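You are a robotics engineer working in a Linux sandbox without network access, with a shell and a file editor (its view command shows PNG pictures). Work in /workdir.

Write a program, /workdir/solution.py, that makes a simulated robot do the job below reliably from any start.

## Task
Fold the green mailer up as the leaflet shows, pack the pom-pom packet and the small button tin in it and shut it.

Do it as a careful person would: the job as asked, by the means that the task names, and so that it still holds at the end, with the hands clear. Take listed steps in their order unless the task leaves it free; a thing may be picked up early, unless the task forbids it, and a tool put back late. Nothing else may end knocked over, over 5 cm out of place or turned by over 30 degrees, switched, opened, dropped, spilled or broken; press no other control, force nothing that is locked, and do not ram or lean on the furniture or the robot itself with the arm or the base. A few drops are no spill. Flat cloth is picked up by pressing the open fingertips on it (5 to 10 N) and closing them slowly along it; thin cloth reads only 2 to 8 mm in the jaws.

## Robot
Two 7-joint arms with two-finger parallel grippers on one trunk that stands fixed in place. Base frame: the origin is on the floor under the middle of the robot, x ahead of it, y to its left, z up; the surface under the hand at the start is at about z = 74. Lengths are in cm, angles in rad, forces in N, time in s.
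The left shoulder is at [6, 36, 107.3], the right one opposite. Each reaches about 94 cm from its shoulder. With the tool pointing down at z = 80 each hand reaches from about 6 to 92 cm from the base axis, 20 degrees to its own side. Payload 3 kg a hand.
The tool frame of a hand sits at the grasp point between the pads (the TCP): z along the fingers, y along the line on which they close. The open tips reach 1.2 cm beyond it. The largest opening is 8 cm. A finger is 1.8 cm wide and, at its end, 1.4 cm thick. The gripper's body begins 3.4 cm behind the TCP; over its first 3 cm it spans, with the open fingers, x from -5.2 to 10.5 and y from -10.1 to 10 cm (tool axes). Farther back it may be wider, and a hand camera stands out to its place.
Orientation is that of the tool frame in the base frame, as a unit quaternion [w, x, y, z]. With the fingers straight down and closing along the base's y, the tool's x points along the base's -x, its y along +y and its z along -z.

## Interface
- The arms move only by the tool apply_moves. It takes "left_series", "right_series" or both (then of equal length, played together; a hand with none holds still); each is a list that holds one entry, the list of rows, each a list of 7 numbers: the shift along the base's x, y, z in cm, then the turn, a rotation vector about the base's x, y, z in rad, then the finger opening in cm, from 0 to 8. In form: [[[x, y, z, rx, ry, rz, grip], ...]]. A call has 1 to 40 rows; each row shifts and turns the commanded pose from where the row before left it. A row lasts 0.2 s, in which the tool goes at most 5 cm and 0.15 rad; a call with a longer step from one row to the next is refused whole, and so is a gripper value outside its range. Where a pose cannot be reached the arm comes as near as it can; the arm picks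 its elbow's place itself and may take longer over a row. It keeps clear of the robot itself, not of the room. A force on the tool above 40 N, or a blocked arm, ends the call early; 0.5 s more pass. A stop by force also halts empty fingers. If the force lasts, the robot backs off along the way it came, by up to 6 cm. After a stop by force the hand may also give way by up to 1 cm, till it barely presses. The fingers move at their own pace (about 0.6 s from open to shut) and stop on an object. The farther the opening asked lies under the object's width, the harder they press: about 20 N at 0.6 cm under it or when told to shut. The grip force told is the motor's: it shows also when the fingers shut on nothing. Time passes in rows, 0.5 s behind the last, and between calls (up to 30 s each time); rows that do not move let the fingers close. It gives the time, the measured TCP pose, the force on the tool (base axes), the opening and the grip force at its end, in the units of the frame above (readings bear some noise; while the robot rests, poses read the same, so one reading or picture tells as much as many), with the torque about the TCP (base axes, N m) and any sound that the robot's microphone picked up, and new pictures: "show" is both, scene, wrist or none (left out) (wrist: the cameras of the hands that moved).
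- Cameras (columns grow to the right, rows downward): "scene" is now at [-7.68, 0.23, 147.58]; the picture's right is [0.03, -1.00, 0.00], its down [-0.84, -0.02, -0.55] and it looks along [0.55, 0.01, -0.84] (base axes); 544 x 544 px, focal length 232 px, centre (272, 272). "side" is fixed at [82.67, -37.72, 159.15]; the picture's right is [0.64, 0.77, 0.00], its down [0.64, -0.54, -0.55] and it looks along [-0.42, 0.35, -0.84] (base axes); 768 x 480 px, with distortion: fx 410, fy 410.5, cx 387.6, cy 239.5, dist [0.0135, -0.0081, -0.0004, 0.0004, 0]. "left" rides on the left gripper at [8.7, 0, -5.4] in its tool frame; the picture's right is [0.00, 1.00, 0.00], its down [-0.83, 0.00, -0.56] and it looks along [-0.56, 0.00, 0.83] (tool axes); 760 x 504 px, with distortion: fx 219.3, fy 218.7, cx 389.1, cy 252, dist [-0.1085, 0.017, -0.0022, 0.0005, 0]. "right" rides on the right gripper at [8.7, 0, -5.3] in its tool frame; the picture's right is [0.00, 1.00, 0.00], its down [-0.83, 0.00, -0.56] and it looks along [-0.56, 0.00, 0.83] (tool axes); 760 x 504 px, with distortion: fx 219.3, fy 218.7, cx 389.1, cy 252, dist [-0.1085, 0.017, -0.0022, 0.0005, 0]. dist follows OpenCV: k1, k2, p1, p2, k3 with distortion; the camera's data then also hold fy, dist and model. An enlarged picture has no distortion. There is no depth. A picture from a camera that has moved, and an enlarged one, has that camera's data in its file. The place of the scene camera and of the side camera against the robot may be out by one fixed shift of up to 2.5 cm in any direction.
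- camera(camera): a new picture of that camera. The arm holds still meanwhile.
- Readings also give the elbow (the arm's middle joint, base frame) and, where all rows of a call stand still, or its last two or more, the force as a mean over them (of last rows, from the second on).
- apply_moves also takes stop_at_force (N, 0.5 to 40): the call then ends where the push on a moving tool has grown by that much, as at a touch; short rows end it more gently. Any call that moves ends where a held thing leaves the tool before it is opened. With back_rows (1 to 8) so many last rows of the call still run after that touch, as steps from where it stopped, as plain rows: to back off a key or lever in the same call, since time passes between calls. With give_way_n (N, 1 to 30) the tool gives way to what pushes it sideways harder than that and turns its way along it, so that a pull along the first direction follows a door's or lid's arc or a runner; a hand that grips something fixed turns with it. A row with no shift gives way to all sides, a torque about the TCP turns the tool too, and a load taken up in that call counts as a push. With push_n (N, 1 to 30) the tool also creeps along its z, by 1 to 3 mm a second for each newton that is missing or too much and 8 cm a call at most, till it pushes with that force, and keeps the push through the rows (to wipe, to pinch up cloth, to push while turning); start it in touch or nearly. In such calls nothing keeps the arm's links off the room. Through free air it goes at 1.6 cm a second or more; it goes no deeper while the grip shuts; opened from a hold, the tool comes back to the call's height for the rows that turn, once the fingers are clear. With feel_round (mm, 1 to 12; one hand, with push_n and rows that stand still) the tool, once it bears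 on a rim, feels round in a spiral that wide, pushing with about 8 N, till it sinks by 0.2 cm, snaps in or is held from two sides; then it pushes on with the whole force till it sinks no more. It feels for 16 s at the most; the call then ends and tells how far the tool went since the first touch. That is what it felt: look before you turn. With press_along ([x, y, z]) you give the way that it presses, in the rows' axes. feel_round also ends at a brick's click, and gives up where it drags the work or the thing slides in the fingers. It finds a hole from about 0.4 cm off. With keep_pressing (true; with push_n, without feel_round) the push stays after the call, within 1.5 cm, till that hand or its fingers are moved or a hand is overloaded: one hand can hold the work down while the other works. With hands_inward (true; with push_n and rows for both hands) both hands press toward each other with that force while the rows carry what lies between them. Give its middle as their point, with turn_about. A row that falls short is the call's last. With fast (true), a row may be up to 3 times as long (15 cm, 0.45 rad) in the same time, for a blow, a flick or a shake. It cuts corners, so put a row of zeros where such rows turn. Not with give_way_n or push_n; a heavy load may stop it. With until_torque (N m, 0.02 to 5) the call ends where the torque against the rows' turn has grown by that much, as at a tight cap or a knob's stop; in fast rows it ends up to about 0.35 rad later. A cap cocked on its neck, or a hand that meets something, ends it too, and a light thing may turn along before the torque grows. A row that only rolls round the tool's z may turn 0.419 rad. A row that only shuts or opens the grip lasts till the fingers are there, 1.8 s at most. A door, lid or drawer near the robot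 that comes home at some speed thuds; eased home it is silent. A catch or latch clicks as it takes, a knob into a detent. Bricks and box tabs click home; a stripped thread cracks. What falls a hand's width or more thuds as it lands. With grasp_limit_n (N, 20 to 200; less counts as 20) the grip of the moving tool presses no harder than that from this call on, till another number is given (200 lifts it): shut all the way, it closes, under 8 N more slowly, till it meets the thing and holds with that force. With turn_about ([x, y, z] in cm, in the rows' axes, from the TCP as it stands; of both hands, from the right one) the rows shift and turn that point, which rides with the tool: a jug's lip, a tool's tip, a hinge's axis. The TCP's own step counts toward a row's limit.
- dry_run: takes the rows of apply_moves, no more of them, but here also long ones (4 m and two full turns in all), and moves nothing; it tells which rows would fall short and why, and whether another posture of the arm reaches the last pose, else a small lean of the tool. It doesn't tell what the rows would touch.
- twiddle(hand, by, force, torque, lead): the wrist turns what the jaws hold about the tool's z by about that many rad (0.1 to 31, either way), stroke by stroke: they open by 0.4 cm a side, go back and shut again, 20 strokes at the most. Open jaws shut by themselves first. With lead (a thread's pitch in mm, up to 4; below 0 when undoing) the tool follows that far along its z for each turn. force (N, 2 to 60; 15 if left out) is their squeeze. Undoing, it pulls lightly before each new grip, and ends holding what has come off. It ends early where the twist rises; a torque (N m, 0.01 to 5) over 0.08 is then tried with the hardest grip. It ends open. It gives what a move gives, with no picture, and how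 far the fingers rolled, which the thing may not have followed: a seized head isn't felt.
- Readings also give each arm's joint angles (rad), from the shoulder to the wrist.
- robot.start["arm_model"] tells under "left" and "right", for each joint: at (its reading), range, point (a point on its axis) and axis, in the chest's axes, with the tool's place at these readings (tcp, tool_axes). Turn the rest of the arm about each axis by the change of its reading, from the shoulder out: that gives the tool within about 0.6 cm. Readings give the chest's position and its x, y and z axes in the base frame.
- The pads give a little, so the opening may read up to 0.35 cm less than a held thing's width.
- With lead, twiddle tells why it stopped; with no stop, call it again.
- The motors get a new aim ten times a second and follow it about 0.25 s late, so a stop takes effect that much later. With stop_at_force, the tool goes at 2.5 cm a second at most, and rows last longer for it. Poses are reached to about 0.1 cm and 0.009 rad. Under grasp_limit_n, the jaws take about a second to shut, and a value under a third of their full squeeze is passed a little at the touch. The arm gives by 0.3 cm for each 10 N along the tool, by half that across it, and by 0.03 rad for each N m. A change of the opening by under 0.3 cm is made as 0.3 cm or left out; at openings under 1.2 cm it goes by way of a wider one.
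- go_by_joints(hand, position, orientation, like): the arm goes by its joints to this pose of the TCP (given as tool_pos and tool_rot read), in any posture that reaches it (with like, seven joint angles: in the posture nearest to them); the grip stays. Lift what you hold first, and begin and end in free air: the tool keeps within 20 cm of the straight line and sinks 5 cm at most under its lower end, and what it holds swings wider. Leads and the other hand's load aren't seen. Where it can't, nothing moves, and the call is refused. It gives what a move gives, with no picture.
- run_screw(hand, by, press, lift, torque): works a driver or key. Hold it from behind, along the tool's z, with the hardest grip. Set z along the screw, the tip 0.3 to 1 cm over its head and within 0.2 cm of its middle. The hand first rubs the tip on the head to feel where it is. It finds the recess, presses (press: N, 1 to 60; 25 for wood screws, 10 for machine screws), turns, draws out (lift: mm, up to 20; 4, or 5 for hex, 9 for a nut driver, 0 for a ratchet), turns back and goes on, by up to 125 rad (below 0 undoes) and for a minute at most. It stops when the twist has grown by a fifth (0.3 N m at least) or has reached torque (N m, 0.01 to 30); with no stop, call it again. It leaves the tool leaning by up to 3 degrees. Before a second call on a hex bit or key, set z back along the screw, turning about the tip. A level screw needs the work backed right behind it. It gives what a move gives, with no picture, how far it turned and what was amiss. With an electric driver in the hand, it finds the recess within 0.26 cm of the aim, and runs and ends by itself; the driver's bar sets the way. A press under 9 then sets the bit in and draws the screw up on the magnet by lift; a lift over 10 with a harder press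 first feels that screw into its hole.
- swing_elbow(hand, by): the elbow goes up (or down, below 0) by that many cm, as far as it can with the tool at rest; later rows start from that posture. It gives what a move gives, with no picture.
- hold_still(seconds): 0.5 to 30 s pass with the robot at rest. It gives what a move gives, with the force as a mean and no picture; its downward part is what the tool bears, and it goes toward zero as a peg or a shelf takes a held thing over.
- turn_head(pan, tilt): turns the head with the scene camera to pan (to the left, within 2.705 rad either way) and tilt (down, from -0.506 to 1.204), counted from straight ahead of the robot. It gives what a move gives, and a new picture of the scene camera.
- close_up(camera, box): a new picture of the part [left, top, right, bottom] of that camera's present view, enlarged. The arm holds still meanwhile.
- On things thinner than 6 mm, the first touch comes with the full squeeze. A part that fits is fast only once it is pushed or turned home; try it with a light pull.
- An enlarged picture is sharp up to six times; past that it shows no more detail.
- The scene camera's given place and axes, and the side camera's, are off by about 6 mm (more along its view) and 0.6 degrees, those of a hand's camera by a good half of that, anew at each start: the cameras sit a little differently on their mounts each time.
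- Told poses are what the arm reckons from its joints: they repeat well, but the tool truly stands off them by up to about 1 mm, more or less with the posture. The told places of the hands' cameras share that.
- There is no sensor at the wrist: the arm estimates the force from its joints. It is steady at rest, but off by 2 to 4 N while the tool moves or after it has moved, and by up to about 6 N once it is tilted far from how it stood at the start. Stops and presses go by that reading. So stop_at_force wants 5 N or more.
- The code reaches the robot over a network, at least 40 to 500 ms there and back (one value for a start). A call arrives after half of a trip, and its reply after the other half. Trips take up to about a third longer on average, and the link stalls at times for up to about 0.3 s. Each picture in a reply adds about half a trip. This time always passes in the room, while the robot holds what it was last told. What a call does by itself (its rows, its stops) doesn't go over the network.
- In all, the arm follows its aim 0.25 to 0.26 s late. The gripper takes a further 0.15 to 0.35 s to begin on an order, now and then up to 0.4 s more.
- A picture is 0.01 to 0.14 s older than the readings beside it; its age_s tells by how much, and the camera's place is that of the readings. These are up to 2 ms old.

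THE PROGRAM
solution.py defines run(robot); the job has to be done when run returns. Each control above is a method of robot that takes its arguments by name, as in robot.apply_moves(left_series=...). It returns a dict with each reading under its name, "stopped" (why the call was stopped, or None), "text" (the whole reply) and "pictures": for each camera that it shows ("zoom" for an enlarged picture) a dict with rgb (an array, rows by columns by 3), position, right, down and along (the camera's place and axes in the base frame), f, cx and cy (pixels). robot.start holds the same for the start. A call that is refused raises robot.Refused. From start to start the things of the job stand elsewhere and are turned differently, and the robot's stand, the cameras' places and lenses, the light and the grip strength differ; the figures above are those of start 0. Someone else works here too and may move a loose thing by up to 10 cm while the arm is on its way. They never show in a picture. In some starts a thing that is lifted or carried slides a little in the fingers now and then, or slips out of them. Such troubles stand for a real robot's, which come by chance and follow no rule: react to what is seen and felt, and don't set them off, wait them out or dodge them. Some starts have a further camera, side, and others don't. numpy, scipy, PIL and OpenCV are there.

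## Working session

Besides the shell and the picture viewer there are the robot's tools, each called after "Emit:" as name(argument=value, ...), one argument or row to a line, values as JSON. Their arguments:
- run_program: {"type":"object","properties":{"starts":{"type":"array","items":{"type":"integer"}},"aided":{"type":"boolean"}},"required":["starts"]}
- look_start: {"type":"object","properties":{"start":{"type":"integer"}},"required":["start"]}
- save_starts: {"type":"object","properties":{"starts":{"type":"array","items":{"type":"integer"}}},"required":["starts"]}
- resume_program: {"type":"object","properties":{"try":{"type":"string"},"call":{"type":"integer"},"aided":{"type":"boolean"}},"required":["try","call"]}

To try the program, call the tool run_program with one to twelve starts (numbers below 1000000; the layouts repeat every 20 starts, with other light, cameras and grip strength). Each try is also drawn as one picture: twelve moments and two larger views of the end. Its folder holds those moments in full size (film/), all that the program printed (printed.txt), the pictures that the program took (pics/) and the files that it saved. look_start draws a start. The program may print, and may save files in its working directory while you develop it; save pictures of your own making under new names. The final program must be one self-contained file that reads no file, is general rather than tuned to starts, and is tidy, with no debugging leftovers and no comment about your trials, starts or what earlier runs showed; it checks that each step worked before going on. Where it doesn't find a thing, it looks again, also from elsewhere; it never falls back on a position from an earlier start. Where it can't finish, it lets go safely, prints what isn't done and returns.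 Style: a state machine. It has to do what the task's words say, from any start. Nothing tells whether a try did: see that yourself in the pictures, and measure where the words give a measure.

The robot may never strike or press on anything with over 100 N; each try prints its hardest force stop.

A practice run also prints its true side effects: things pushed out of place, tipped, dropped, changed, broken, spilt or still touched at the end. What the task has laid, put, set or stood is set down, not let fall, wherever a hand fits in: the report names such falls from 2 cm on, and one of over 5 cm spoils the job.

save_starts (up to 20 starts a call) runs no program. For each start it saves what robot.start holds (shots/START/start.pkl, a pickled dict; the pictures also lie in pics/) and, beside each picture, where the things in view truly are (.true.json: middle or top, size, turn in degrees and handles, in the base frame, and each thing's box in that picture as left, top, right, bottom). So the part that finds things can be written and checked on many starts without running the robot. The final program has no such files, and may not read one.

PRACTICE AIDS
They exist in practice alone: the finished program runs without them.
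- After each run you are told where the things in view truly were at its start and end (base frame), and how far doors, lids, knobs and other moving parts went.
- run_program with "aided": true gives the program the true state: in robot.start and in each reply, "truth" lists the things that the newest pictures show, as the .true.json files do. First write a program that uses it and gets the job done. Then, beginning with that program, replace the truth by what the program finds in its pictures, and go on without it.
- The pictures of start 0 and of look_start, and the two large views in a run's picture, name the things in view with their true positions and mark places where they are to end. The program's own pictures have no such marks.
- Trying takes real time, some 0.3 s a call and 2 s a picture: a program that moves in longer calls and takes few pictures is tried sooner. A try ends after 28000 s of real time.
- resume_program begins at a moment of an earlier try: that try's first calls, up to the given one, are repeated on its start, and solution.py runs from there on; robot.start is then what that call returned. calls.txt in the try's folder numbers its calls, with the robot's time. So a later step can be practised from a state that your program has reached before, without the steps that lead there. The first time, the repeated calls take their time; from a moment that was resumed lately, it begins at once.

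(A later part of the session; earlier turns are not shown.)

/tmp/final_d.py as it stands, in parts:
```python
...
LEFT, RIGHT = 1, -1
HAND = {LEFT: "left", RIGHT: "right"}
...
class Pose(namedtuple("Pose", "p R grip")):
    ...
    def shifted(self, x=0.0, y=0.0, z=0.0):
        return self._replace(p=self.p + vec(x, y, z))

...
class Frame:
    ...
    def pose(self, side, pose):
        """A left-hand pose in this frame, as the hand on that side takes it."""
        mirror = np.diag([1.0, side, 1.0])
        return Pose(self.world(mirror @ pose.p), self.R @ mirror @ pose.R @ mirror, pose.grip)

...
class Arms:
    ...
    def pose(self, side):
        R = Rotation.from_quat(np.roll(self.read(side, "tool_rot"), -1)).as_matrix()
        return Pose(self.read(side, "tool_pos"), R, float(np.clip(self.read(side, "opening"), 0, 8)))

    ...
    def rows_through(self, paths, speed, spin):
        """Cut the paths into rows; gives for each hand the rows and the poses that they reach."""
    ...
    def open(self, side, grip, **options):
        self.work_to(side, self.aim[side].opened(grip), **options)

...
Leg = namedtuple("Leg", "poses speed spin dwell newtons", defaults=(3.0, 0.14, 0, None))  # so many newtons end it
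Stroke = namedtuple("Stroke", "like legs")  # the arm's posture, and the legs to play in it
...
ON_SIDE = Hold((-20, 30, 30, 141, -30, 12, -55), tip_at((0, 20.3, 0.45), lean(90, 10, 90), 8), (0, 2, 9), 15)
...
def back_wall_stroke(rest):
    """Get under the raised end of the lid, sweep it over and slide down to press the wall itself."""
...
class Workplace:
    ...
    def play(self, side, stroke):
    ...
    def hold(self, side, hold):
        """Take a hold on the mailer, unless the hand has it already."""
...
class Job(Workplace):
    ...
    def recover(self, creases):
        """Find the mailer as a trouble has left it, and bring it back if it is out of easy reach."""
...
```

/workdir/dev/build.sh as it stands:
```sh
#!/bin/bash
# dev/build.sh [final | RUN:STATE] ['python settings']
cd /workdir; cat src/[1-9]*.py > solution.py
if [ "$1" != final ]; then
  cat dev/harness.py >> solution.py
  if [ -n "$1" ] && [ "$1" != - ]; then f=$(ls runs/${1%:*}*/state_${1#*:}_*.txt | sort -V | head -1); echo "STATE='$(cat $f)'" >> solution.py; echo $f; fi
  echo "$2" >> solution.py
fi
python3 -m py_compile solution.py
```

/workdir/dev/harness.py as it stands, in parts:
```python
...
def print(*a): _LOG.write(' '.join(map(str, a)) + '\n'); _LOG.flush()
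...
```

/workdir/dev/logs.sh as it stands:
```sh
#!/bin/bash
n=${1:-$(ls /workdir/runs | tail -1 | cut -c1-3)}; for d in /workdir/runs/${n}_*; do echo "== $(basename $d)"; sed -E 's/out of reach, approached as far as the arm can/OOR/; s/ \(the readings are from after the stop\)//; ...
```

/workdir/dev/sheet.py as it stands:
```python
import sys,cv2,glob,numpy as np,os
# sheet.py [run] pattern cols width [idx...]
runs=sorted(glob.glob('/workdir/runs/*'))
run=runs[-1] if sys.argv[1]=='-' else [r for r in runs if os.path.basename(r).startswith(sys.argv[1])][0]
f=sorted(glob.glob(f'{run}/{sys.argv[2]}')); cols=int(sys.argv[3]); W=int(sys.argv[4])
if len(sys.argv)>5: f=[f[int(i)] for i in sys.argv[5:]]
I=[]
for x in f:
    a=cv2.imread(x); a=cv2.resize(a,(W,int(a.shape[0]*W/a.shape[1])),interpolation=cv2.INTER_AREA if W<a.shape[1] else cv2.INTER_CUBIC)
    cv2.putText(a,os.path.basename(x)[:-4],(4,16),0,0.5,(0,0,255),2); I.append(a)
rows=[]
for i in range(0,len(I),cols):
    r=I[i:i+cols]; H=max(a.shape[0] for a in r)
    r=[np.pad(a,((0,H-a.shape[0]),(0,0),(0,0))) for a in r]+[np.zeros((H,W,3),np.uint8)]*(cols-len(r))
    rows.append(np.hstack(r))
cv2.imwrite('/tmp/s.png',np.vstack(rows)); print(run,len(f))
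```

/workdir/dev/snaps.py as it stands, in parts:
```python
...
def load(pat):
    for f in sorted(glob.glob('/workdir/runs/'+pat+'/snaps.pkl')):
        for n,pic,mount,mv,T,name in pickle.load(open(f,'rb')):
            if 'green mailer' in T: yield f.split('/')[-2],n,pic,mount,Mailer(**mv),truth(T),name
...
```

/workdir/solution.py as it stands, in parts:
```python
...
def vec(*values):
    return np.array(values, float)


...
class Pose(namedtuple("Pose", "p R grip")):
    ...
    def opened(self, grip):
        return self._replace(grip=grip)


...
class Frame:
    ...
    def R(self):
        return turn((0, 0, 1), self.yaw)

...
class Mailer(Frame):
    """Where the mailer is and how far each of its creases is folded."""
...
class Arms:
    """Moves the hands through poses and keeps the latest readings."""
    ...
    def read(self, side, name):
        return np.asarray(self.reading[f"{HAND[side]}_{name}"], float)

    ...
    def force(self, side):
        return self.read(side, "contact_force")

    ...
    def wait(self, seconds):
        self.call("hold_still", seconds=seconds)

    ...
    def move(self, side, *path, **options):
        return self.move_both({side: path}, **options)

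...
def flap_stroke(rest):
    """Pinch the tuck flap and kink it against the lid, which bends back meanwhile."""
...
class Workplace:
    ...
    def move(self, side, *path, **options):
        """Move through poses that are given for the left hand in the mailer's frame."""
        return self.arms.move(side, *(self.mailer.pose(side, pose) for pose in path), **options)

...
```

```bash
cd /workdir; dev/logs.sh 106 | tail -62; python3 - <<'E'
import pickle,glob,numpy as np
d=pickle.load(open(sorted(glob.glob('/workdir/shots/*/start.pkl'))[0],'rb'))
print(np.degrees(d['arm_model']['left']['range']).round())
E
```

```text
   #109 apply l [37.94  6.51 84.43] F[-2  0  0] g7.96 q[46,21,-11,126,26,68,16] e23  
   #110 go_by l [48.01 27.02 98.  ] F[ 0 -2 -1] g7.96 q[0,-12,12,147,4,45,9] e34  
   #111 go_by r [ 48.   -27.03  97.97] F[-2  1  1] g0.0 q[1,-12,10,147,3,45,9] e-35  
4 [87] raise the front wall t=178 F26 e37 m17r4 (32.0,2.6,-0.1) err(-0.0,-0.0,-0.1) front=88 Lfe=-20 ~91 
   #113 go_by r [ 48.   -26.98  97.98] F[-1  0 -2] g0.0 q[-15,-14,28,147,9,45,-85] e-32  
   #114 apply r [ 47.99 -26.96  97.99] F[ 0  0 -2] g4.01 q[-15,-14,28,147,9,45,-84] e-32  
   #115 apply r [ 26.3   -0.5  101.88] F[-2 -1  0] g4.01 q[8,-31,50,146,28,57,-51] e-31  
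   #117 apply r [25.82 -0.46 79.82] F[-1  2 -2] g4.01 q[9,20,42,150,-44,19,3] e-28  
   #118 apply r [26.17 -0.49 79.82] F[-1  1 -2] g1.2 q[9,20,42,150,-44,19,2] e-28  
   #119 apply r [26.26 -0.48 79.81] F[-2  2 -1] g0.27 q[9,20,42,150,-44,19,2] e-28  
   #120 apply r [32.22 -3.06 79.84] F[-1  1  0] g0.27 q[2,21,41,148,-43,20,-7] e-30  
   #122 apply r [32.22 -3.07 79.84] F[-1  1  0] g2.96 q[2,21,41,148,-43,20,-7] e-30  
   #123 apply r [32.16 -3.04 98.8 ] F[-1 -1 -2] g2.96 q[-3,-25,55,147,27,51,-58] e-29  
   #124 go_by r [ 48.01 -27.01  97.99] F[-1 -1 -1] g2.96 q[0,-12,12,147,3,45,9] e-34  
   #125 go_by r [ 48.04 -23.39  98.46] F[-1 -1  0] g2.96 q[-12,-13,25,147,29,45,-98] e-32  
   #126 apply r [ 48.04 -23.39  98.46] F[-1 -1  0] g3.97 q[-12,-13,25,147,29,45,-98] e-32  
   #127 apply r [ 32.33  -7.48 101.76] F[ 0 -1 -1] g3.97 q[6,-35,38,156,44,51,-77] e-32  
   #129 apply r [31.79 -7.48 79.72] F[ 0 -1  0] g3.97 q[4,18,47,158,53,-4,-94] e-29  
   #130 apply r [32.17 -7.5  79.74] F[ 0 -1  0] g1.18 q[5,18,46,157,53,-3,-94] e-29  
   #131 apply r [32.28 -7.5  79.71] F[ 0 -1  1] g0.27 q[5,18,46,157,53,-3,-94] e-29  
   #132 go_by l [ 41.36  21.46 101.02] F[-1  0  0] g7.96 q[-8,-9,17,138,30,80,24] e34  
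   #133 apply l [ 41.37  21.47 101.03] F[0 0 0] g0.0 q[-8,-9,17,138,30,80,24] e34  
   #134 apply l [53.62  8.3  87.67] F[-2  0  1] g0.0 q[1,28,21,112,26,62,35] e33  
   #136 apply l [48.61  7.37 77.71] F[-1 -3  2] g0.0 q[3,36,21,119,28,48,30] e32  
   #137 apply l [48.64  7.32 76.47] F[-3 -2  2] g0.0 q[3,37,21,119,28,47,29] e31  
   #138 hold_  
   #139 apply l [48.65  7.34 75.79] F[-4 -1 12] g0.0 q[3,38,21,119,28,46,29] e31  
   #140 apply l [48.65  7.34 75.77] F[-4  0 15] g0.0 q[3,38,21,118,28,46,29] e31  
   #141 apply l [48.66  7.34 75.76] F[-6  0 18] g0.0 q[3,38,21,118,28,46,29] e31  
   #142 apply l [48.65  7.34 75.77] F[-3 -1 18] g0.0 q[3,38,21,119,28,46,29] e31  
   #143 apply r [41.27 -7.54 89.42] F[-3  0 -1] g0.27 q[1,10,29,136,26,53,-75] e-32  
   #144 hold_  
   #145 apply r [35.73 -7.43 86.09] F[-1  0  0] g0.27 q[5,4,34,151,36,31,-80] e-30  
   #146 apply l [48.74  7.33 76.32] F[-2 -2  0] g0.0 q[3,38,21,119,28,47,29] e31  
   #147 apply l [53.74  8.32 85.39] F[-1 -1  0] g0.0 q[1,31,20,112,25,60,34] e32  
   #148 go_by l [47.99 27.02 98.04] F[ 0 -1 -1] g0.0 q[-2,-13,14,147,4,45,8] e34  
   #149 apply r [32.33 -7.43 79.76] F[ 0 -1 -1] g0.27 q[4,18,46,157,53,-4,-94] e-29  
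5 [112] loosen the back wall t=252 F19 e34 m15r4 (38.2,-0.0,-0.1) err(0.2,-0.0,-0.1) back=28 front=90 Lfe=-20 Rfe=-20 ~28 ~91 
   #151 go_by l [48.   24.59 98.21] F[-2 -1  0] g0.0 q[-17,-14,30,147,24,45,-95] e32  
   #152 apply l [47.99 24.57 98.2 ] F[-2 -1  0] g8.0 q[-17,-14,30,147,24,45,-94] e32  
   #153 apply l [38.13 22.43 87.62] F[-1 -2  1] g8.0 q[-6,-11,33,165,39,24,-99] e31  
   #155 apply l [38.18 20.34 77.65] F[0 1 2] g8.0 q[-4,17,32,161,33,0,-97] e33  
   #156 apply l [38.2  20.36 76.39] F[-1  0  1] g8.0 q[-4,20,31,160,33,-2,-98] e33  
   #157 hold_  
   #158 apply l [38.2  20.44 75.66] F[-3  3 13] g8.0 q[-3,22,30,160,32,-4,-98] e33  
   #159 apply l [38.21 20.44 75.66] F[-3  0 14] g8.0 q[-4,22,30,160,32,-4,-98] e33  
   #160 apply l [38.21 20.44 75.65] F[-4  0 17] g8.0 q[-4,22,30,160,32,-4,-98] e33  
   #161 apply l [38.2  20.44 75.66] F[-1  0 16] g8.0 q[-4,22,30,160,32,-4,-98] e33  
   #162 apply r [32.25 -7.41 79.74] F[-1  0 -1] g2.96 q[5,18,46,157,53,-4,-94] e-29  
   #163 apply r [32.32 -7.53 98.72] F[ 0 -1 -1] g2.96 q[7,-31,39,158,45,44,-78] e-32  
   #164 go_by r [ 47.98 -27.03  97.99] F[-1  1 -1] g2.96 q[0,-12,12,147,3,45,8] e-34  
   #166 go_by r [ 50.45 -27.    98.19] F[-1  1  0] g2.96 q[19,-12,-8,150,-7,32,17] e-37  
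   #167 apply r [ 50.43 -27.02  98.2 ] F[-1  1  0] g0.0 q[19,-12,-8,150,-7,32,17] e-37  
   #168 apply r [67.36 -0.   84.52] F[-1 -1 -1] g0.0 q[30,41,0,95,-9,35,38] e-22  
   #169 apply r [36.4  -0.06 93.98] F[-3  1  2] g0.0 q[30,6,13,129,16,61,34] e-28  
   #170 apply r [38.66 -0.02 80.12] F[-2 -1  6] g0.0 q[30,28,11,122,17,53,28] e-23  
   #171 apply r [39.86  0.04 78.4 ] F[ 1 -3 26] g0.0 q[34,27,9,128,12,37,32] e-22  
   #172 hold_  
   #173 apply r [ 47.75 -14.36 100.41] F[-1 -1  0] g0.0 q[20,-2,5,129,6,64,22] e-33  
   #174 apply r [ 47.15 -20.07 100.39] F[0 0 0] g0.0 q[17,-6,2,134,4,64,17] e-34  
   #175 go_by r [ 47.96 -27.03  98.04] F[-1  0 -1] g0.0 q[0,-12,11,147,3,45,9] e-34  
6 [150] raise the back wall t=314 F26 e37 m8l4 (37.9,-0.1,-1.0) err(0.2,-0.1,-0.0) back=90 front=83 Lbe=-20 Rbe=-20 Lfe=-20 ~91 ~84 
[[-164.  164.]
 [ -99.   99.]
 [-164.  164.]
 [   6.  174.]
 [-164.  164.]
 [ -33.  179.]
 [-209.  119.]]
```

```bash
cd /workdir; sed -n '153,215p' runs/103_start172/calls.txt | tr '\n' ';'; dev/build.sh 106:6 'VERBOSE=True; LOOKS=True; UNTIL=6; TRIES=1
def AFTER(job):
    job.holds = {LEFT: None, RIGHT: None}; job.arms.aim = {s: job.arms.pose(s) for s in HAND}; job.recover({"back":80,"front":84})'
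```

```text
153 281.3 s apply_moves;154 282.4 s apply_moves;155 285.0 s apply_moves;156 288.6 s apply_moves;157 290.1 s go_by_joints;158 291.1 s apply_moves;159 292.6 s apply_moves;160 296.0 s go_by_joints;161 297.0 s apply_moves;162 297.1 s close_up;163 297.9 s close_up;164 301.8 s go_by_joints;165 303.6 s apply_moves;166 303.8 s close_up;167 305.3 s apply_moves;168 306.1 s apply_moves;169 307.2 s hold_still;170 309.1 s apply_moves;171 310.1 s apply_moves;172 310.9 s apply_moves;173 311.0 s close_up;174 313.0 s go_by_joints;175 314.2 s apply_moves;176 317.7 s apply_moves;177 325.5 s apply_moves;178 326.7 s apply_moves;179 329.4 s apply_moves;180 332.4 s apply_moves;181 333.9 s go_by_joints;182 334.9 s apply_moves;183 336.3 s apply_moves;184 339.8 s go_by_joints;185 340.9 s apply_moves;186 341.0 s close_up;187 341.8 s close_up;188 345.8 s go_by_joints;189 347.6 s apply_moves;190 347.8 s close_up;191 349.3 s apply_moves;192 350.1 s apply_moves;193 351.2 s hold_still;194 353.1 s apply_moves;195 353.9 s apply_moves;196 354.7 s apply_moves;197 354.9 s close_up;198 356.7 s go_by_joints;199 358.0 s apply_moves;200 361.4 s apply_moves;201 369.2 s apply_moves;202 370.4 s apply_moves;203 373.1 s apply_moves;204 376.1 s apply_moves;205 377.6 s go_by_joints;206 378.6 s apply_moves;207 380.0 s apply_moves;208 383.5 s go_by_joints;209 384.6 s apply_moves;210 384.7 s close_up;211 385.6 s close_up;212 389.4 s go_by_joints;213 391.3 s apply_moves;214 391.4 s close_up;215 392.9 s apply_moves;runs/106_start172/state_6_150.txt
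```

Emit:
resume_program(
  try="103_start172",
  call=161,
  aided=true,
)

```text
start 172: the program ran to its end; ended at 341 s after 24 calls; force stops 1, the hardest at 40 N; side effects: none; picture: runs/107_start172/film.png
truly, at the start (base frame, cm): green mailer middle [35.2, 4.0, 74.1], turned -106.0 degrees; pom-pom packet middle [42.8, 40.3, 74.9], turned -169.0 degrees; green mailer inside top [35.6, 3.9, 74.3], turned -106.0 degrees; small button tin middle [31.2, -28.9, 74.9], turned -120.0 degrees; green mailer right lid wing middle [49.2, -10.8, 74.1], turned to 0.0 degrees (shut 90.0, open 0.0); green mailer tuck flap middle [60.0, -2.9, 74.1], turned to -0.0 degrees (shut 90.0, open 0.0); green mailer lid middle [52.0, -0.7, 74.1], turned to -0.0 degrees (shut 90.0, open 0.0); green mailer right back ear middle [40.5, -9.4, 74.1], turned to 0.0 degrees (shut 90.0, open 0.0); green mailer back wall middle [43.7, 1.6, 74.1], turned to -0.0 degrees (shut 90.0, open 0.0); green mailer left lid wing middle [54.9, 9.4, 74.1], turned to 0.0 degrees (shut 90.0, open 0.0); end board middle [45.5, 55.3, 79.1], turned -90.0 degrees; green mailer right outer wall middle [31.8, -8.0, 74.1], turned to -0.0 degrees (shut 90.0, open 0.0); green mailer right wall top middle [30.9, -11.4, 74.1], turned to 0.0 degrees (shut 90.0, open 0.0); green mailer left back ear middle [46.7, 12.7, 74.1], turned to 0.0 degrees (shut 90.0, open 0.0); mailer leaflet middle [79.6, 10.0, 87.3], turned -85.0 degrees; green mailer right inner wall middle [30.0, -14.7, 74.1], turned to 0.0 degrees (shut 90.0, open 0.0)
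truly, at the end (base frame, cm): green mailer middle [35.9, 0.3, 74.1], turned -93.0 degrees; pom-pom packet middle [56.9, 33.6, 74.9], turned -125.0 degrees; green mailer inside top [36.3, 0.2, 74.3], turned -93.0 degrees; small button tin middle [57.4, -33.7, 74.9], turned -119.0 degrees; green mailer left lid wing middle [42.0, 10.5, 86.0], turned to 0.5 degrees (shut 90.0, open 0.0); green mailer right lid wing middle [40.9, -10.5, 86.0], turned to 0.0 degrees (shut 90.0, open 0.0); green mailer left back ear middle [43.0, 11.3, 77.2], turned to -20.1 degrees (shut 90.0, open 0.0); green mailer right back ear middle [41.8, -11.4, 77.2], turned to -20.1 degrees (shut 90.0, open 0.0); green mailer left inner wall middle [36.9, 19.7, 74.1], turned to 0.0 degrees (shut 90.0, open 0.0); green mailer tuck flap middle [41.3, 0.0, 94.2], turned to 0.8 degrees (shut 90.0, open 0.0); green mailer right inner wall middle [34.9, -19.1, 74.2], turned to 0.0 degrees (shut 90.0, open 0.0); green mailer left wall top middle [36.7, 16.2, 74.2], turned to -0.0 degrees (shut 90.0, open 0.0); green mailer right wall top middle [35.1, -15.7, 74.2], turned to 0.1 degrees (shut 90.0, open 0.0); green mailer left outer wall middle [36.6, 12.8, 74.2], turned to 0.0 degrees (shut 90.0, open 0.0); green mailer lid middle [41.5, 0.0, 85.9], turned to 1.5 degrees (shut 90.0, open 0.0); green mailer right outer wall middle [35.2, -12.2, 74.2], turned to 0.0 degrees (shut 90.0, open 0.0)
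truly, parts that move: green mailer right lid wing turns from 90 (shut) to 0 (open) degrees: 0 at the start, 0 to 0 on the way, 0 at the end; green mailer tuck flap turns from 90 (shut) to 0 (open) degrees: -0 at the start, -0 to 0.8 on the way, 0.8 at the end; green mailer lid turns from 90 (shut) to 0 (open) degrees: -0 at the start, -0 to 2.6 on the way, 1.5 at the end; green mailer right back ear turns from 90 (shut) to 0 (open) degrees: 0 at the start, -20.2 to 0 on the way, -20.1 at the end; green mailer back wall turns from 90 (shut) to 0 (open) degrees: -0 at the start, -0 to 139.8 on the way, 89.6 at the end; green mailer left lid wing turns from 90 (shut) to 0 (open) degrees: 0 at the start, 0 to 0.5 on the way, 0.5 at the end; green mailer right outer wall turns from 90 (shut) to 0 (open) degrees: -0 at the start, -0 to -0 on the way, 0 at the end; green mailer right wall top turns from 90 (shut) to 0 (open) degrees: 0 at the start, 0 to 0.1 on the way, 0.1 at the end
```

```bash
cd /workdir; dev/logs.sh 107
```

```text
== 107_start172
    #151 look (35.9,0.2,-3.0) err(0.0,-0.1,-0.0) q0.87 n284 base~1 back~90 front~92
    #152 look (36.0,0.2,-3.0) err(0.1,-0.1,-0.0) q0.87 n284 back~90 front~85
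   #153 go_by l [47.9  24.53 98.22] F[ 0  1 -2] g7.98 q[-16,-14,29,147,23,46,-97] e32  
   #154 apply l [47.89 24.53 98.22] F[ 0  1 -2] g7.98 q[-16,-14,29,147,23,46,-97] e32  
   #155 apply l [37.13 22.71 87.67] F[-1 -1 -1] g7.98 q[-5,-13,32,166,39,25,-103] e32  
    #156 in_place True q0.90 n300 (36.0,0.2,-3.0) err(0.1,-0.1,-0.0)
   #157 apply l [36.99 20.73 77.67] F[-1  0  2] g7.98 q[-3,16,33,161,43,0,-108] e32  
   #158 apply l [36.96 20.71 76.47] F[-2 -1  3] g7.98 q[-4,19,33,161,43,-2,-109] e33  
   #159 hold_  
   #160 apply l [37.08 20.74 75.62] F[-2 -2 12] g7.96 q[-4,22,33,160,43,-4,-109] e33  
   #161 apply l [37.08 20.73 75.61] F[-3  0 16] g7.96 q[-4,22,33,160,42,-4,-109] e33  
    #162 look (36.0,0.2,-3.1) err(0.1,-0.1,-0.1) q0.84 n233 back~90
   #163 go_by r [ 50.45 -27.14  98.25] F[ 0  0 -1] g1.5 q[19,-12,-8,149,-7,33,20] e-37  
   #164 apply r [ 50.43 -27.16  98.25] F[ 0  0 -1] g0.0 q[19,-12,-7,150,-7,33,20] e-37  
   #165 apply r [59.98 -1.07 92.72] F[1 0 0] g0.0 q[29,22,4,112,-13,37,46] e-26  
  #166 NOTE right hand OOR: row 36 (row 36: the arm would meet the other arm; short by 0.8 cm and 0.01 rad)
   #166 apply r [33.13  0.37 93.44] F[-2 -1 -1] g0.0 q[28,4,18,134,19,59,37] e-29  
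  !! Trouble the right hand can't reach fold:1475 play:1097 move:568 move_both:561
6 [152] raise the back wall t=326 F16 e37 m7l4 (36.0,0.2,-3.1) err(0.1,-0.1,-0.1) lid=2 back=116 front=83 Lbe=-20 Lfe=-19 Rfe=-19 ~90 ~85 
Trying to raise the back wall: the right hand can't reach
   #167 apply r [33.17  0.37 93.42] F[-2 -1  0] g1.5 q[28,4,18,133,19,59,37] e-29  
   #168 apply r [33.23  0.36 99.41] F[-1 -2  1] g1.5 q[28,-1,18,130,19,67,39] e-30  
   #169 apply r [ 33.21 -20.    99.47] F[ 0  0 -1] g1.5 q[17,-22,6,151,13,72,20] e-36  
   #170 go_by r [ 47.97 -27.04  97.97] F[ 0  0 -2] g1.5 q[0,-12,11,147,3,45,9] e-34  
   #171 apply l [36.99 20.72 75.72] F[ 0 -2  3] g7.98 q[-4,22,33,160,42,-4,-109] e33  
   #172 apply l [37.09 22.7  84.74] F[ 1 -2 -1] g7.98 q[-6,-5,33,166,41,18,-105] e32  
   #173 go_by l [48.   27.   98.01] F[-2 -2 -2] g7.98 q[0,-13,12,147,3,45,9] e34  
   #174 apply l [48.   26.99 98.  ] F[-2 -2 -2] g7.98 q[0,-13,12,147,3,45,9] e34  
Not done: raise the back wall; bring the mailer within easy reach; turn in the right back ear; turn in the right front ear; turn in the left back ear; turn in the left front ear; raise the right outer wall; lock the righ
```

```bash
cd /workdir; cat > /tmp/after.py <<'E'
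import re
def clear(job, side, poses, offs):
    for dy in offs:
        path=[job.mailer.pose(side,p.shifted(0,dy)) for p in poses]
        rows,_=job.arms.rows_through({side:path},99,9)
        o=job.robot.dry_run(**{HAND[side]+'_series':[rows[side][:40]]})
        t=[l for l in o['text'].split('\n') if 'row' in l]
        print('dy',dy,len(rows[side]),re.sub(r' and [0-9.]+ rad','',' '.join(t))[:420])
def AFTER(job):
    job.holds = {LEFT: None, RIGHT: None}; job.arms.aim = {s: job.arms.pose(s) for s in HAND}; job.recover({"back":80,"front":84})
    job.hold(LEFT, ON_SIDE)
    like, legs = back_wall_stroke(28)
    job.play(RIGHT, Stroke(like,[Leg(legs[0].poses[:1])]))
    poses=[p for l in legs for p in l.poses][1:]
    poses=poses[:2]+poses[2:12:3]+poses[12:]
    print(len(poses), [(i+1,p.p.round(0).tolist()[::2]) for i,p in enumerate(poses)][:20])
    clear(job,RIGHT,poses,(3,1.5,0,-1.5,-3,-5))
    raise SystemExit
E
dev/build.sh 106:6 "$(cat /tmp/after.py)"
```

```text
runs/106_start172/state_6_150.txt
```

Emit:
resume_program(
  try="103_start172",
  call=161,
)

```text
start 172: the program ran to its end; ended at 317 s after 20 calls; force stops 0; side effects: kit mailer left inner is still touched; picture: runs/108_start172/film.png
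truly, at the start (base frame, cm): green mailer middle [35.2, 4.0, 74.1], turned -106.0 degrees; pom-pom packet middle [42.8, 40.3, 74.9], turned -169.0 degrees; green mailer inside top [35.6, 3.9, 74.3], turned -106.0 degrees; small button tin middle [31.2, -28.9, 74.9], turned -120.0 degrees; green mailer right lid wing middle [49.2, -10.8, 74.1], turned to 0.0 degrees (shut 90.0, open 0.0); green mailer tuck flap middle [60.0, -2.9, 74.1], turned to -0.0 degrees (shut 90.0, open 0.0); green mailer lid middle [52.0, -0.7, 74.1], turned to -0.0 degrees (shut 90.0, open 0.0); green mailer right back ear middle [40.5, -9.4, 74.1], turned to 0.0 degrees (shut 90.0, open 0.0); green mailer back wall middle [43.7, 1.6, 74.1], turned to -0.0 degrees (shut 90.0, open 0.0); green mailer left lid wing middle [54.9, 9.4, 74.1], turned to 0.0 degrees (shut 90.0, open 0.0); end board middle [45.5, 55.3, 79.1], turned -90.0 degrees; green mailer right outer wall middle [31.8, -8.0, 74.1], turned to -0.0 degrees (shut 90.0, open 0.0); green mailer right wall top middle [30.9, -11.4, 74.1], turned to 0.0 degrees (shut 90.0, open 0.0); green mailer left back ear middle [46.7, 12.7, 74.1], turned to 0.0 degrees (shut 90.0, open 0.0); mailer leaflet middle [79.6, 10.0, 87.3], turned -85.0 degrees; green mailer right inner wall middle [30.0, -14.7, 74.1], turned to 0.0 degrees (shut 90.0, open 0.0)
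truly, at the end (base frame, cm): green mailer middle [35.9, 0.3, 74.2], turned -93.0 degrees; pom-pom packet middle [56.9, 33.6, 74.9], turned -125.0 degrees; green mailer inside top [36.3, 0.3, 74.3], turned -93.0 degrees; small button tin middle [57.4, -33.7, 74.9], turned -119.0 degrees; green mailer left inner wall middle [36.9, 19.7, 74.1], turned to 0.0 degrees (shut 90.0, open 0.0); green mailer left wall top middle [36.8, 16.2, 74.1], turned to -0.0 degrees (shut 90.0, open 0.0); green mailer left outer wall middle [36.6, 12.8, 74.1], turned to -0.0 degrees (shut 90.0, open 0.0); green mailer left back ear middle [43.0, 11.3, 77.2], turned to -20.2 degrees (shut 90.0, open 0.0); green mailer left front ear middle [29.7, 12.0, 77.1], turned to -18.9 degrees (shut 90.0, open 0.0); green mailer left lid wing middle [42.1, 10.5, 86.0], turned to 0.5 degrees (shut 90.0, open 0.0); green mailer tuck flap middle [41.5, 0.0, 94.2], turned to 0.8 degrees (shut 90.0, open 0.0); green mailer right lid wing middle [41.0, -10.5, 86.0], turned to 0.0 degrees (shut 90.0, open 0.0); green mailer back wall middle [41.6, 0.0, 77.3], turned to 89.4 degrees (shut 90.0, open 0.0); green mailer front wall middle [29.9, 0.6, 77.3], turned to 83.4 degrees (shut 90.0, open 0.0); green mailer lid middle [41.6, 0.0, 85.9], turned to 0.7 degrees (shut 90.0, open 0.0); green mailer right back ear middle [41.8, -11.4, 77.2], turned to -20.1 degrees (shut 90.0, open 0.0)
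truly, parts that move: green mailer right lid wing turns from 90 (shut) to 0 (open) degrees: 0 at the start, 0 to 0 on the way, 0 at the end; green mailer tuck flap turns from 90 (shut) to 0 (open) degrees: -0 at the start, -0 to 0.8 on the way, 0.8 at the end; green mailer lid turns from 90 (shut) to 0 (open) degrees: -0 at the start, -0 to 0.7 on the way, 0.7 at the end; green mailer right back ear turns from 90 (shut) to 0 (open) degrees: 0 at the start, -20.1 to 0 on the way, -20.1 at the end; green mailer back wall turns from 90 (shut) to 0 (open) degrees: -0 at the start, -0 to 89.5 on the way, 89.4 at the end; green mailer left lid wing turns from 90 (shut) to 0 (open) degrees: 0 at the start, 0 to 0.5 on the way, 0.5 at the end; green mailer right outer wall turns from 90 (shut) to 0 (open) degrees: -0 at the start, -0 to -0 on the way, 0 at the end; green mailer right wall top turns from 90 (shut) to 0 (open) degrees: 0 at the start, 0 to 0.1 on the way, 0.1 at the end
```

```bash
cd /workdir; cat runs/108*/log.txt
```

```text
27 [(1, [29.0, 18.0]), (2, [29.0, 11.0]), (3, [27.0, 11.0]), (4, [23.0, 16.0]), (5, [18.0, 20.0]), (6, [12.0, 22.0]), (7, [10.0, 22.0]), (8, [7.0, 22.0]), (9, [5.0, 22.0]), (10, [3.0, 22.0]), (11, [-4.0, 19.0]), (12, [-3.0, 14.0]), (13, [-1.0, 9.0]), (14, [1.0, 6.0]), (15, [2.0, 4.0]), (16, [2.0, 4.0]), (17, [1.0, 3.0]), (18, [2.0, 4.0]), (19, [2.0, 4.0]), (20, [1.0, 6.0])]
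dy 3 27 every row is in reach
dy 1.5 27 every row is in reach
dy 0 27 right hand would fall short: row 11, 12, 13, 23, 24 (row 11: the arm would meet the other arm; short by 1.4 cm; another posture of the arm reaches the last pose)
dy -1.5 27 right hand would fall short: row 11, 12, 13, 23, 24 (row 11: the arm would meet the other arm; short by 2.9 cm; another posture of the arm reaches the last pose)
dy -3 27 right hand would fall short: row 11, 12, 13, 14, 22, 23, 24 (row 11: the arm would meet the other arm; short by 3.6 cm; another posture of the arm reaches the last pose)
dy -5 27 right hand would fall short: row 11, 12, 13, 14, 15, 16, 17, 18, 19, 20, 21, 22, 23, 24 (row 11: the arm would meet the other arm; short by 4.1 cm; another posture of the arm reaches the last pose)
```

```bash
cd /workdir; for f in $(ls -d runs/0[6-9]*/log.txt runs/1*/log.txt); do awk -v f=$f '/other arm/{p=1; l=$0; next} p&&/^[0-9]+ \[/{print f, substr(l,1,12), substr($0,1,40); p=0}' $f; done | head -30; grep -h "" runs/09[2-9]*/printed.txt runs/10[0-3]*/printed.txt | sort | uniq -c | sort -rn | cut -c1-170 | head -30
```

```text
runs/068_start33/log.txt   #100 NOTE  4 [88] raise the front wall t=145 F23 e3
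runs/068_start34/log.txt   #120 NOTE  4 [106] raise the front wall t=183 F25 e
runs/073_start33/log.txt   #361 NOTE  14 [366] raise the left outer wall t=783
runs/073_start33/log.txt   #395 NOTE  14 [400] raise the left outer wall t=857
runs/073_start36/log.txt   #335 NOTE  12 [340] raise the right outer wall t=74
runs/073_start36/log.txt   #376 NOTE  12 [381] raise the right outer wall t=84
runs/076_start43/log.txt Trying to fi 0 [4] find the mailer t=18 F17 e35 m29l4
runs/076_start43/log.txt Trying to fi 0 [8] find the mailer t=27 F2 e35 m29l4 
runs/076_start43/log.txt   #18 NOTE r 0 [12] find the mailer t=49 F19 e35 m20r
runs/107_start172/log.txt   #166 NOTE  6 [152] raise the back wall t=326 F16 e3
     45 The mailer is folded, packed and shut.
      3 Trying to raise the back wall: the right hand can't reach
      3 Trying to pack the button tin: the button tin isn't under the hand
      3 Trying to loosen the back wall: the mailer isn't seen as it should look
      2 Trying to make room for the blank: the button tin isn't under the hand
      2 Trying to fold the tuck flap: the left hand can't reach
      2 Trying to fold the tuck flap: the fingers haven't got the card
      1 Trying to raise the back wall: stopped in row 5 (left hand): the force on the tool passed its limit at 40 N (the readings are from after the stop); the commanded 
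      1 Trying to pack the pom-pom packet: stopped in row 11 (left hand): the held thing left the tool; the commanded pose is now the measured one
      1 Trying to make room for the hands: the button tin isn't under the hand
      1 Trying to make room for the blank: the pom-pom packet isn't under the hand
      1 Trying to make room for the blank: stopped in row 15 (right hand): the held thing left the tool; the commanded pose is now the measured one
      1 Trying to loosen the back wall: stopped in row 14 (right hand): the force on the tool passed its limit at 40 N (the readings are from after the stop); the command
      1 Trying to loosen the back wall: stopped in row 10 (right hand): the held thing left the tool; the commanded pose is now the measured one
      1 Trying to lock the right inner wall: the tabs didn't click
      1 Not done: raise the back wall; bring the mailer within easy reach; turn in the right back ear; turn in the right front ear; turn in the left back ear; turn in the
      1 Not done: loosen the back wall; raise the back wall; bring the mailer within easy reach; turn in the right back ear; turn in the right front ear; turn in the left
      1 Not done: fold the tuck flap; shut the lid
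```

```bash
cd /workdir; cat src/[1-6]*.py > solution.py; cat >> solution.py <<'E'

def run(robot):
    robot.start["arm_model"] = None
    arms = Arms(robot)
    now = arms.pose(LEFT)
    rest = np.degrees(np.arctan2(now.R[0, 2], -now.R[2, 2]))
    like, legs = flap_stroke(rest)
    p = now.p - legs[2].poses[0].p
    m = Mailer(p[0], p[1], p[2], 0)
    print(rest, m)
    arms.aim[LEFT] = now.opened(0)
    def show(tag):
        o = robot.camera(camera="left")
        T = {t["name"]: t for t in o["truth"]}
        f, l = T.get("green mailer tuck flap"), T.get("green mailer lid")
        tcp = arms.pose(LEFT)
        print(tag, arms.read(LEFT, "opening"), arms.read(LEFT, "grip_force"), arms.force(LEFT), l and l["now"], f and f["now"],
              f and np.round((vec(*f["pivot"]) - tcp.p) @ tcp.R, 1), arms.reading["stopped"])
    show("pinch")
    for leg in legs[3:5]:
        for pose in leg.poses:
            try: arms.move(LEFT, m.pose(LEFT, pose), speed=leg.speed, spin=leg.spin)
            except Trouble as t: print(t)
            show("key")
        if leg.dwell: arms.wait(leg.dwell); show("dwell")
E
```

```text
(no output)
```

Emit:
resume_program(
  try="103_start165",
  call=484,
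  aided=true,
)

```text
start 165: the program ran to its end; ended at 1071 s after 15 calls; force stops 0; side effects: kit mailer flap is still touched; kit mailer right side is still touched; kit mailer right inner is still touched; picture: runs/109_start165/film.png
truly, at the start (base frame, cm): green mailer middle [50.7, 2.2, 74.1], turned -99.0 degrees; pom-pom packet middle [71.7, 39.4, 74.9], turned -65.0 degrees; green mailer inside top [51.0, 2.1, 74.3], turned -99.0 degrees; small button tin middle [50.3, -29.6, 74.9], turned 24.0 degrees; holder rod middle [55.1, 65.2, 77.1], turned 89.0 degrees; holder rod middle [60.3, 65.2, 77.1], turned 89.0 degrees; green mailer right back ear middle [57.4, -10.6, 74.1], turned to 0.0 degrees (shut 90.0, open 0.0); green mailer right wall top middle [48.1, -13.6, 74.1], turned to 0.0 degrees (shut 90.0, open 0.0); green mailer right outer wall middle [48.6, -10.2, 74.1], turned to -0.0 degrees (shut 90.0, open 0.0); green mailer right inner wall middle [47.5, -17.0, 74.1], turned to 0.0 degrees (shut 90.0, open 0.0); rod rest middle [60.5, 62.5, 75.5], turned -90.0 degrees; locking pin middle [66.3, 68.7, 76.6], turned -90.0 degrees; green mailer right lid wing middle [66.2, -11.0, 74.1], turned to 0.0 degrees (shut 90.0, open 0.0); green mailer right front ear middle [40.3, -7.8, 74.1], turned to -0.0 degrees (shut 90.0, open 0.0); end board middle [60.5, 55.3, 79.1], turned -90.0 degrees; green mailer back wall middle [59.4, 0.8, 74.1], turned to -0.0 degrees (shut 90.0, open 0.0)
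truly, at the end (base frame, cm): green mailer middle [52.6, -0.3, 74.2], turned -90.0 degrees; pom-pom packet middle [52.7, 2.6, 75.3], turned 0.0 degrees; green mailer inside top [53.0, -0.3, 74.3], turned -90.0 degrees; small button tin middle [53.0, -3.2, 75.3], turned 23.0 degrees; green mailer right wall top middle [52.6, -9.3, 80.5], turned to 86.8 degrees (shut 90.0, open 0.0); green mailer right front ear middle [49.4, -9.3, 77.2], turned to 89.5 degrees (shut 90.0, open 0.0); green mailer right inner wall middle [52.6, -9.0, 77.4], turned to 93.6 degrees (shut 90.0, open 0.0); green mailer right outer wall middle [52.6, -9.6, 77.3], turned to 89.6 degrees (shut 90.0, open 0.0); green mailer tuck flap middle [62.1, -0.3, 91.3], turned to 86.1 degrees (shut 90.0, open 0.0); green mailer right back ear middle [55.8, -9.3, 77.2], turned to 89.5 degrees (shut 90.0, open 0.0); green mailer left lid wing middle [59.4, 7.8, 86.3], turned to 91.8 degrees (shut 90.0, open 0.0); green mailer front wall middle [46.9, -0.3, 77.3], turned to 89.9 degrees (shut 90.0, open 0.0); green mailer lid middle [61.4, -0.3, 85.0], turned to -32.2 degrees (shut 90.0, open 0.0); green mailer right lid wing middle [59.4, -8.4, 86.3], turned to 90.7 degrees (shut 90.0, open 0.0); green mailer back wall middle [58.3, -0.3, 77.3], turned to 88.9 degrees (shut 90.0, open 0.0); green mailer left wall top middle [52.6, 8.7, 80.5], turned to 91.3 degrees (shut 90.0, open 0.0)
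truly, parts that move: green mailer right back ear turns from 90 (shut) to 0 (open) degrees: 0 at the start, -41.9 to 158 on the way, 89.5 at the end; green mailer right wall top turns from 90 (shut) to 0 (open) degrees: 0 at the start, -0.2 to 99.1 on the way, 86.8 at the end; green mailer right outer wall turns from 90 (shut) to 0 (open) degrees: -0 at the start, -0.2 to 90.4 on the way, 89.6 at the end; green mailer right inner wall turns from 90 (shut) to 0 (open) degrees: 0 at the start, 0 to 110.6 on the way, 93.6 at the end; green mailer right lid wing turns from 90 (shut) to 0 (open) degrees: 0 at the start, -0.2 to 155.3 on the way, 90.7 at the end; green mailer right front ear turns from 90 (shut) to 0 (open) degrees: -0 at the start, -41.5 to 135.9 on the way, 89.5 at the end; green mailer back wall turns from 90 (shut) to 0 (open) degrees: -0 at the start, -0 to 151.8 on the way, 88.9 at the end; green mailer left inner wall turns from 90 (shut) to 0 (open) degrees: 0 at the start, 0 to 110.4 on the way, 88.1 at the end
19.790572300201266 Mailer(x=np.float64(52.81173885137571), y=np.float64(-0.2599999999999998), z=np.float64(74.03961879393933), yaw=0, folds={})
pinch 0.0 18.3 [-0.5  0.2 -1.9] -14.1 74.0 [-3.5  5.6  6.3] None
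key 0.0 18.3 [-1.9 -0.1 -1.5] -25.4 72.6 [-3.5  2.   6.2] None
key 0.0 18.2 [-2.8 -2.9  0.2] -33.7 85.6 [-3.4  1.   6.7] None
key 0.0 18.0 [-1.7 -0.9 -0.4] -42.5 100.1 [-3.5 -0.   6.9] None
key 0.0 18.6 [-1.5 -1.2 -0.3] -54.1 115.7 [-3.5 -1.1  6.9] None
dwell 0.0 18.5 [-1.2 -2.  -0.2] -54.1 115.5 [-3.5 -1.1  6.9] None
key 0.0 17.5 [-0.6 -0.7 -1.6] -40.6 95.2 [-3.5  0.1  6.9] None
key 0.0 18.3 [-0.2 -0.6 -1.6] -32.2 86.1 [-3.5  0.7  6.8] None
```

```bash
cd /workdir; cat runs/109*/printed.txt
```

```text
19.790572300201266 Mailer(x=np.float64(52.81173885137571), y=np.float64(-0.2599999999999998), z=np.float64(74.03961879393933), yaw=0, folds={})
pinch 0.0 18.3 [-0.5  0.2 -1.9] -14.1 74.0 [-3.5  5.6  6.3] None
key 0.0 18.3 [-1.9 -0.1 -1.5] -25.4 72.6 [-3.5  2.   6.2] None
key 0.0 18.2 [-2.8 -2.9  0.2] -33.7 85.6 [-3.4  1.   6.7] None
key 0.0 18.0 [-1.7 -0.9 -0.4] -42.5 100.1 [-3.5 -0.   6.9] None
key 0.0 18.6 [-1.5 -1.2 -0.3] -54.1 115.7 [-3.5 -1.1  6.9] None
dwell 0.0 18.5 [-1.2 -2.  -0.2] -54.1 115.5 [-3.5 -1.1  6.9] None
key 0.0 17.5 [-0.6 -0.7 -1.6] -40.6 95.2 [-3.5  0.1  6.9] None
key 0.0 18.3 [-0.2 -0.6 -1.6] -32.2 86.1 [-3.5  0.7  6.8] None
```

```bash
cd /workdir; python3 dev/sheet.py 103_start165 'pics/*_zoom.png' 3 640 -11 -10 -9 -8 -7 -6; grep -E "close_up|camera" runs/103_start165/calls.txt | tail -22 | tr '\n' ';'
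```

```text
/workdir/runs/103_start165 6
365 797.9 s close_up;366 798.5 s close_up;370 804.7 s camera;373 808.0 s camera;381 821.9 s camera;389 835.0 s camera;392 839.2 s close_up;393 839.9 s close_up;397 845.1 s camera;400 848.2 s camera;408 861.0 s camera;416 874.1 s camera;422 886.2 s close_up;435 924.7 s close_up;442 940.5 s close_up;455 977.1 s close_up;472 1023.1 s close_up;476 1032.5 s close_up;496 1081.5 s close_up;500 1090.5 s close_up;513 1119.8 s close_up;517 1128.8 s close_up;
```

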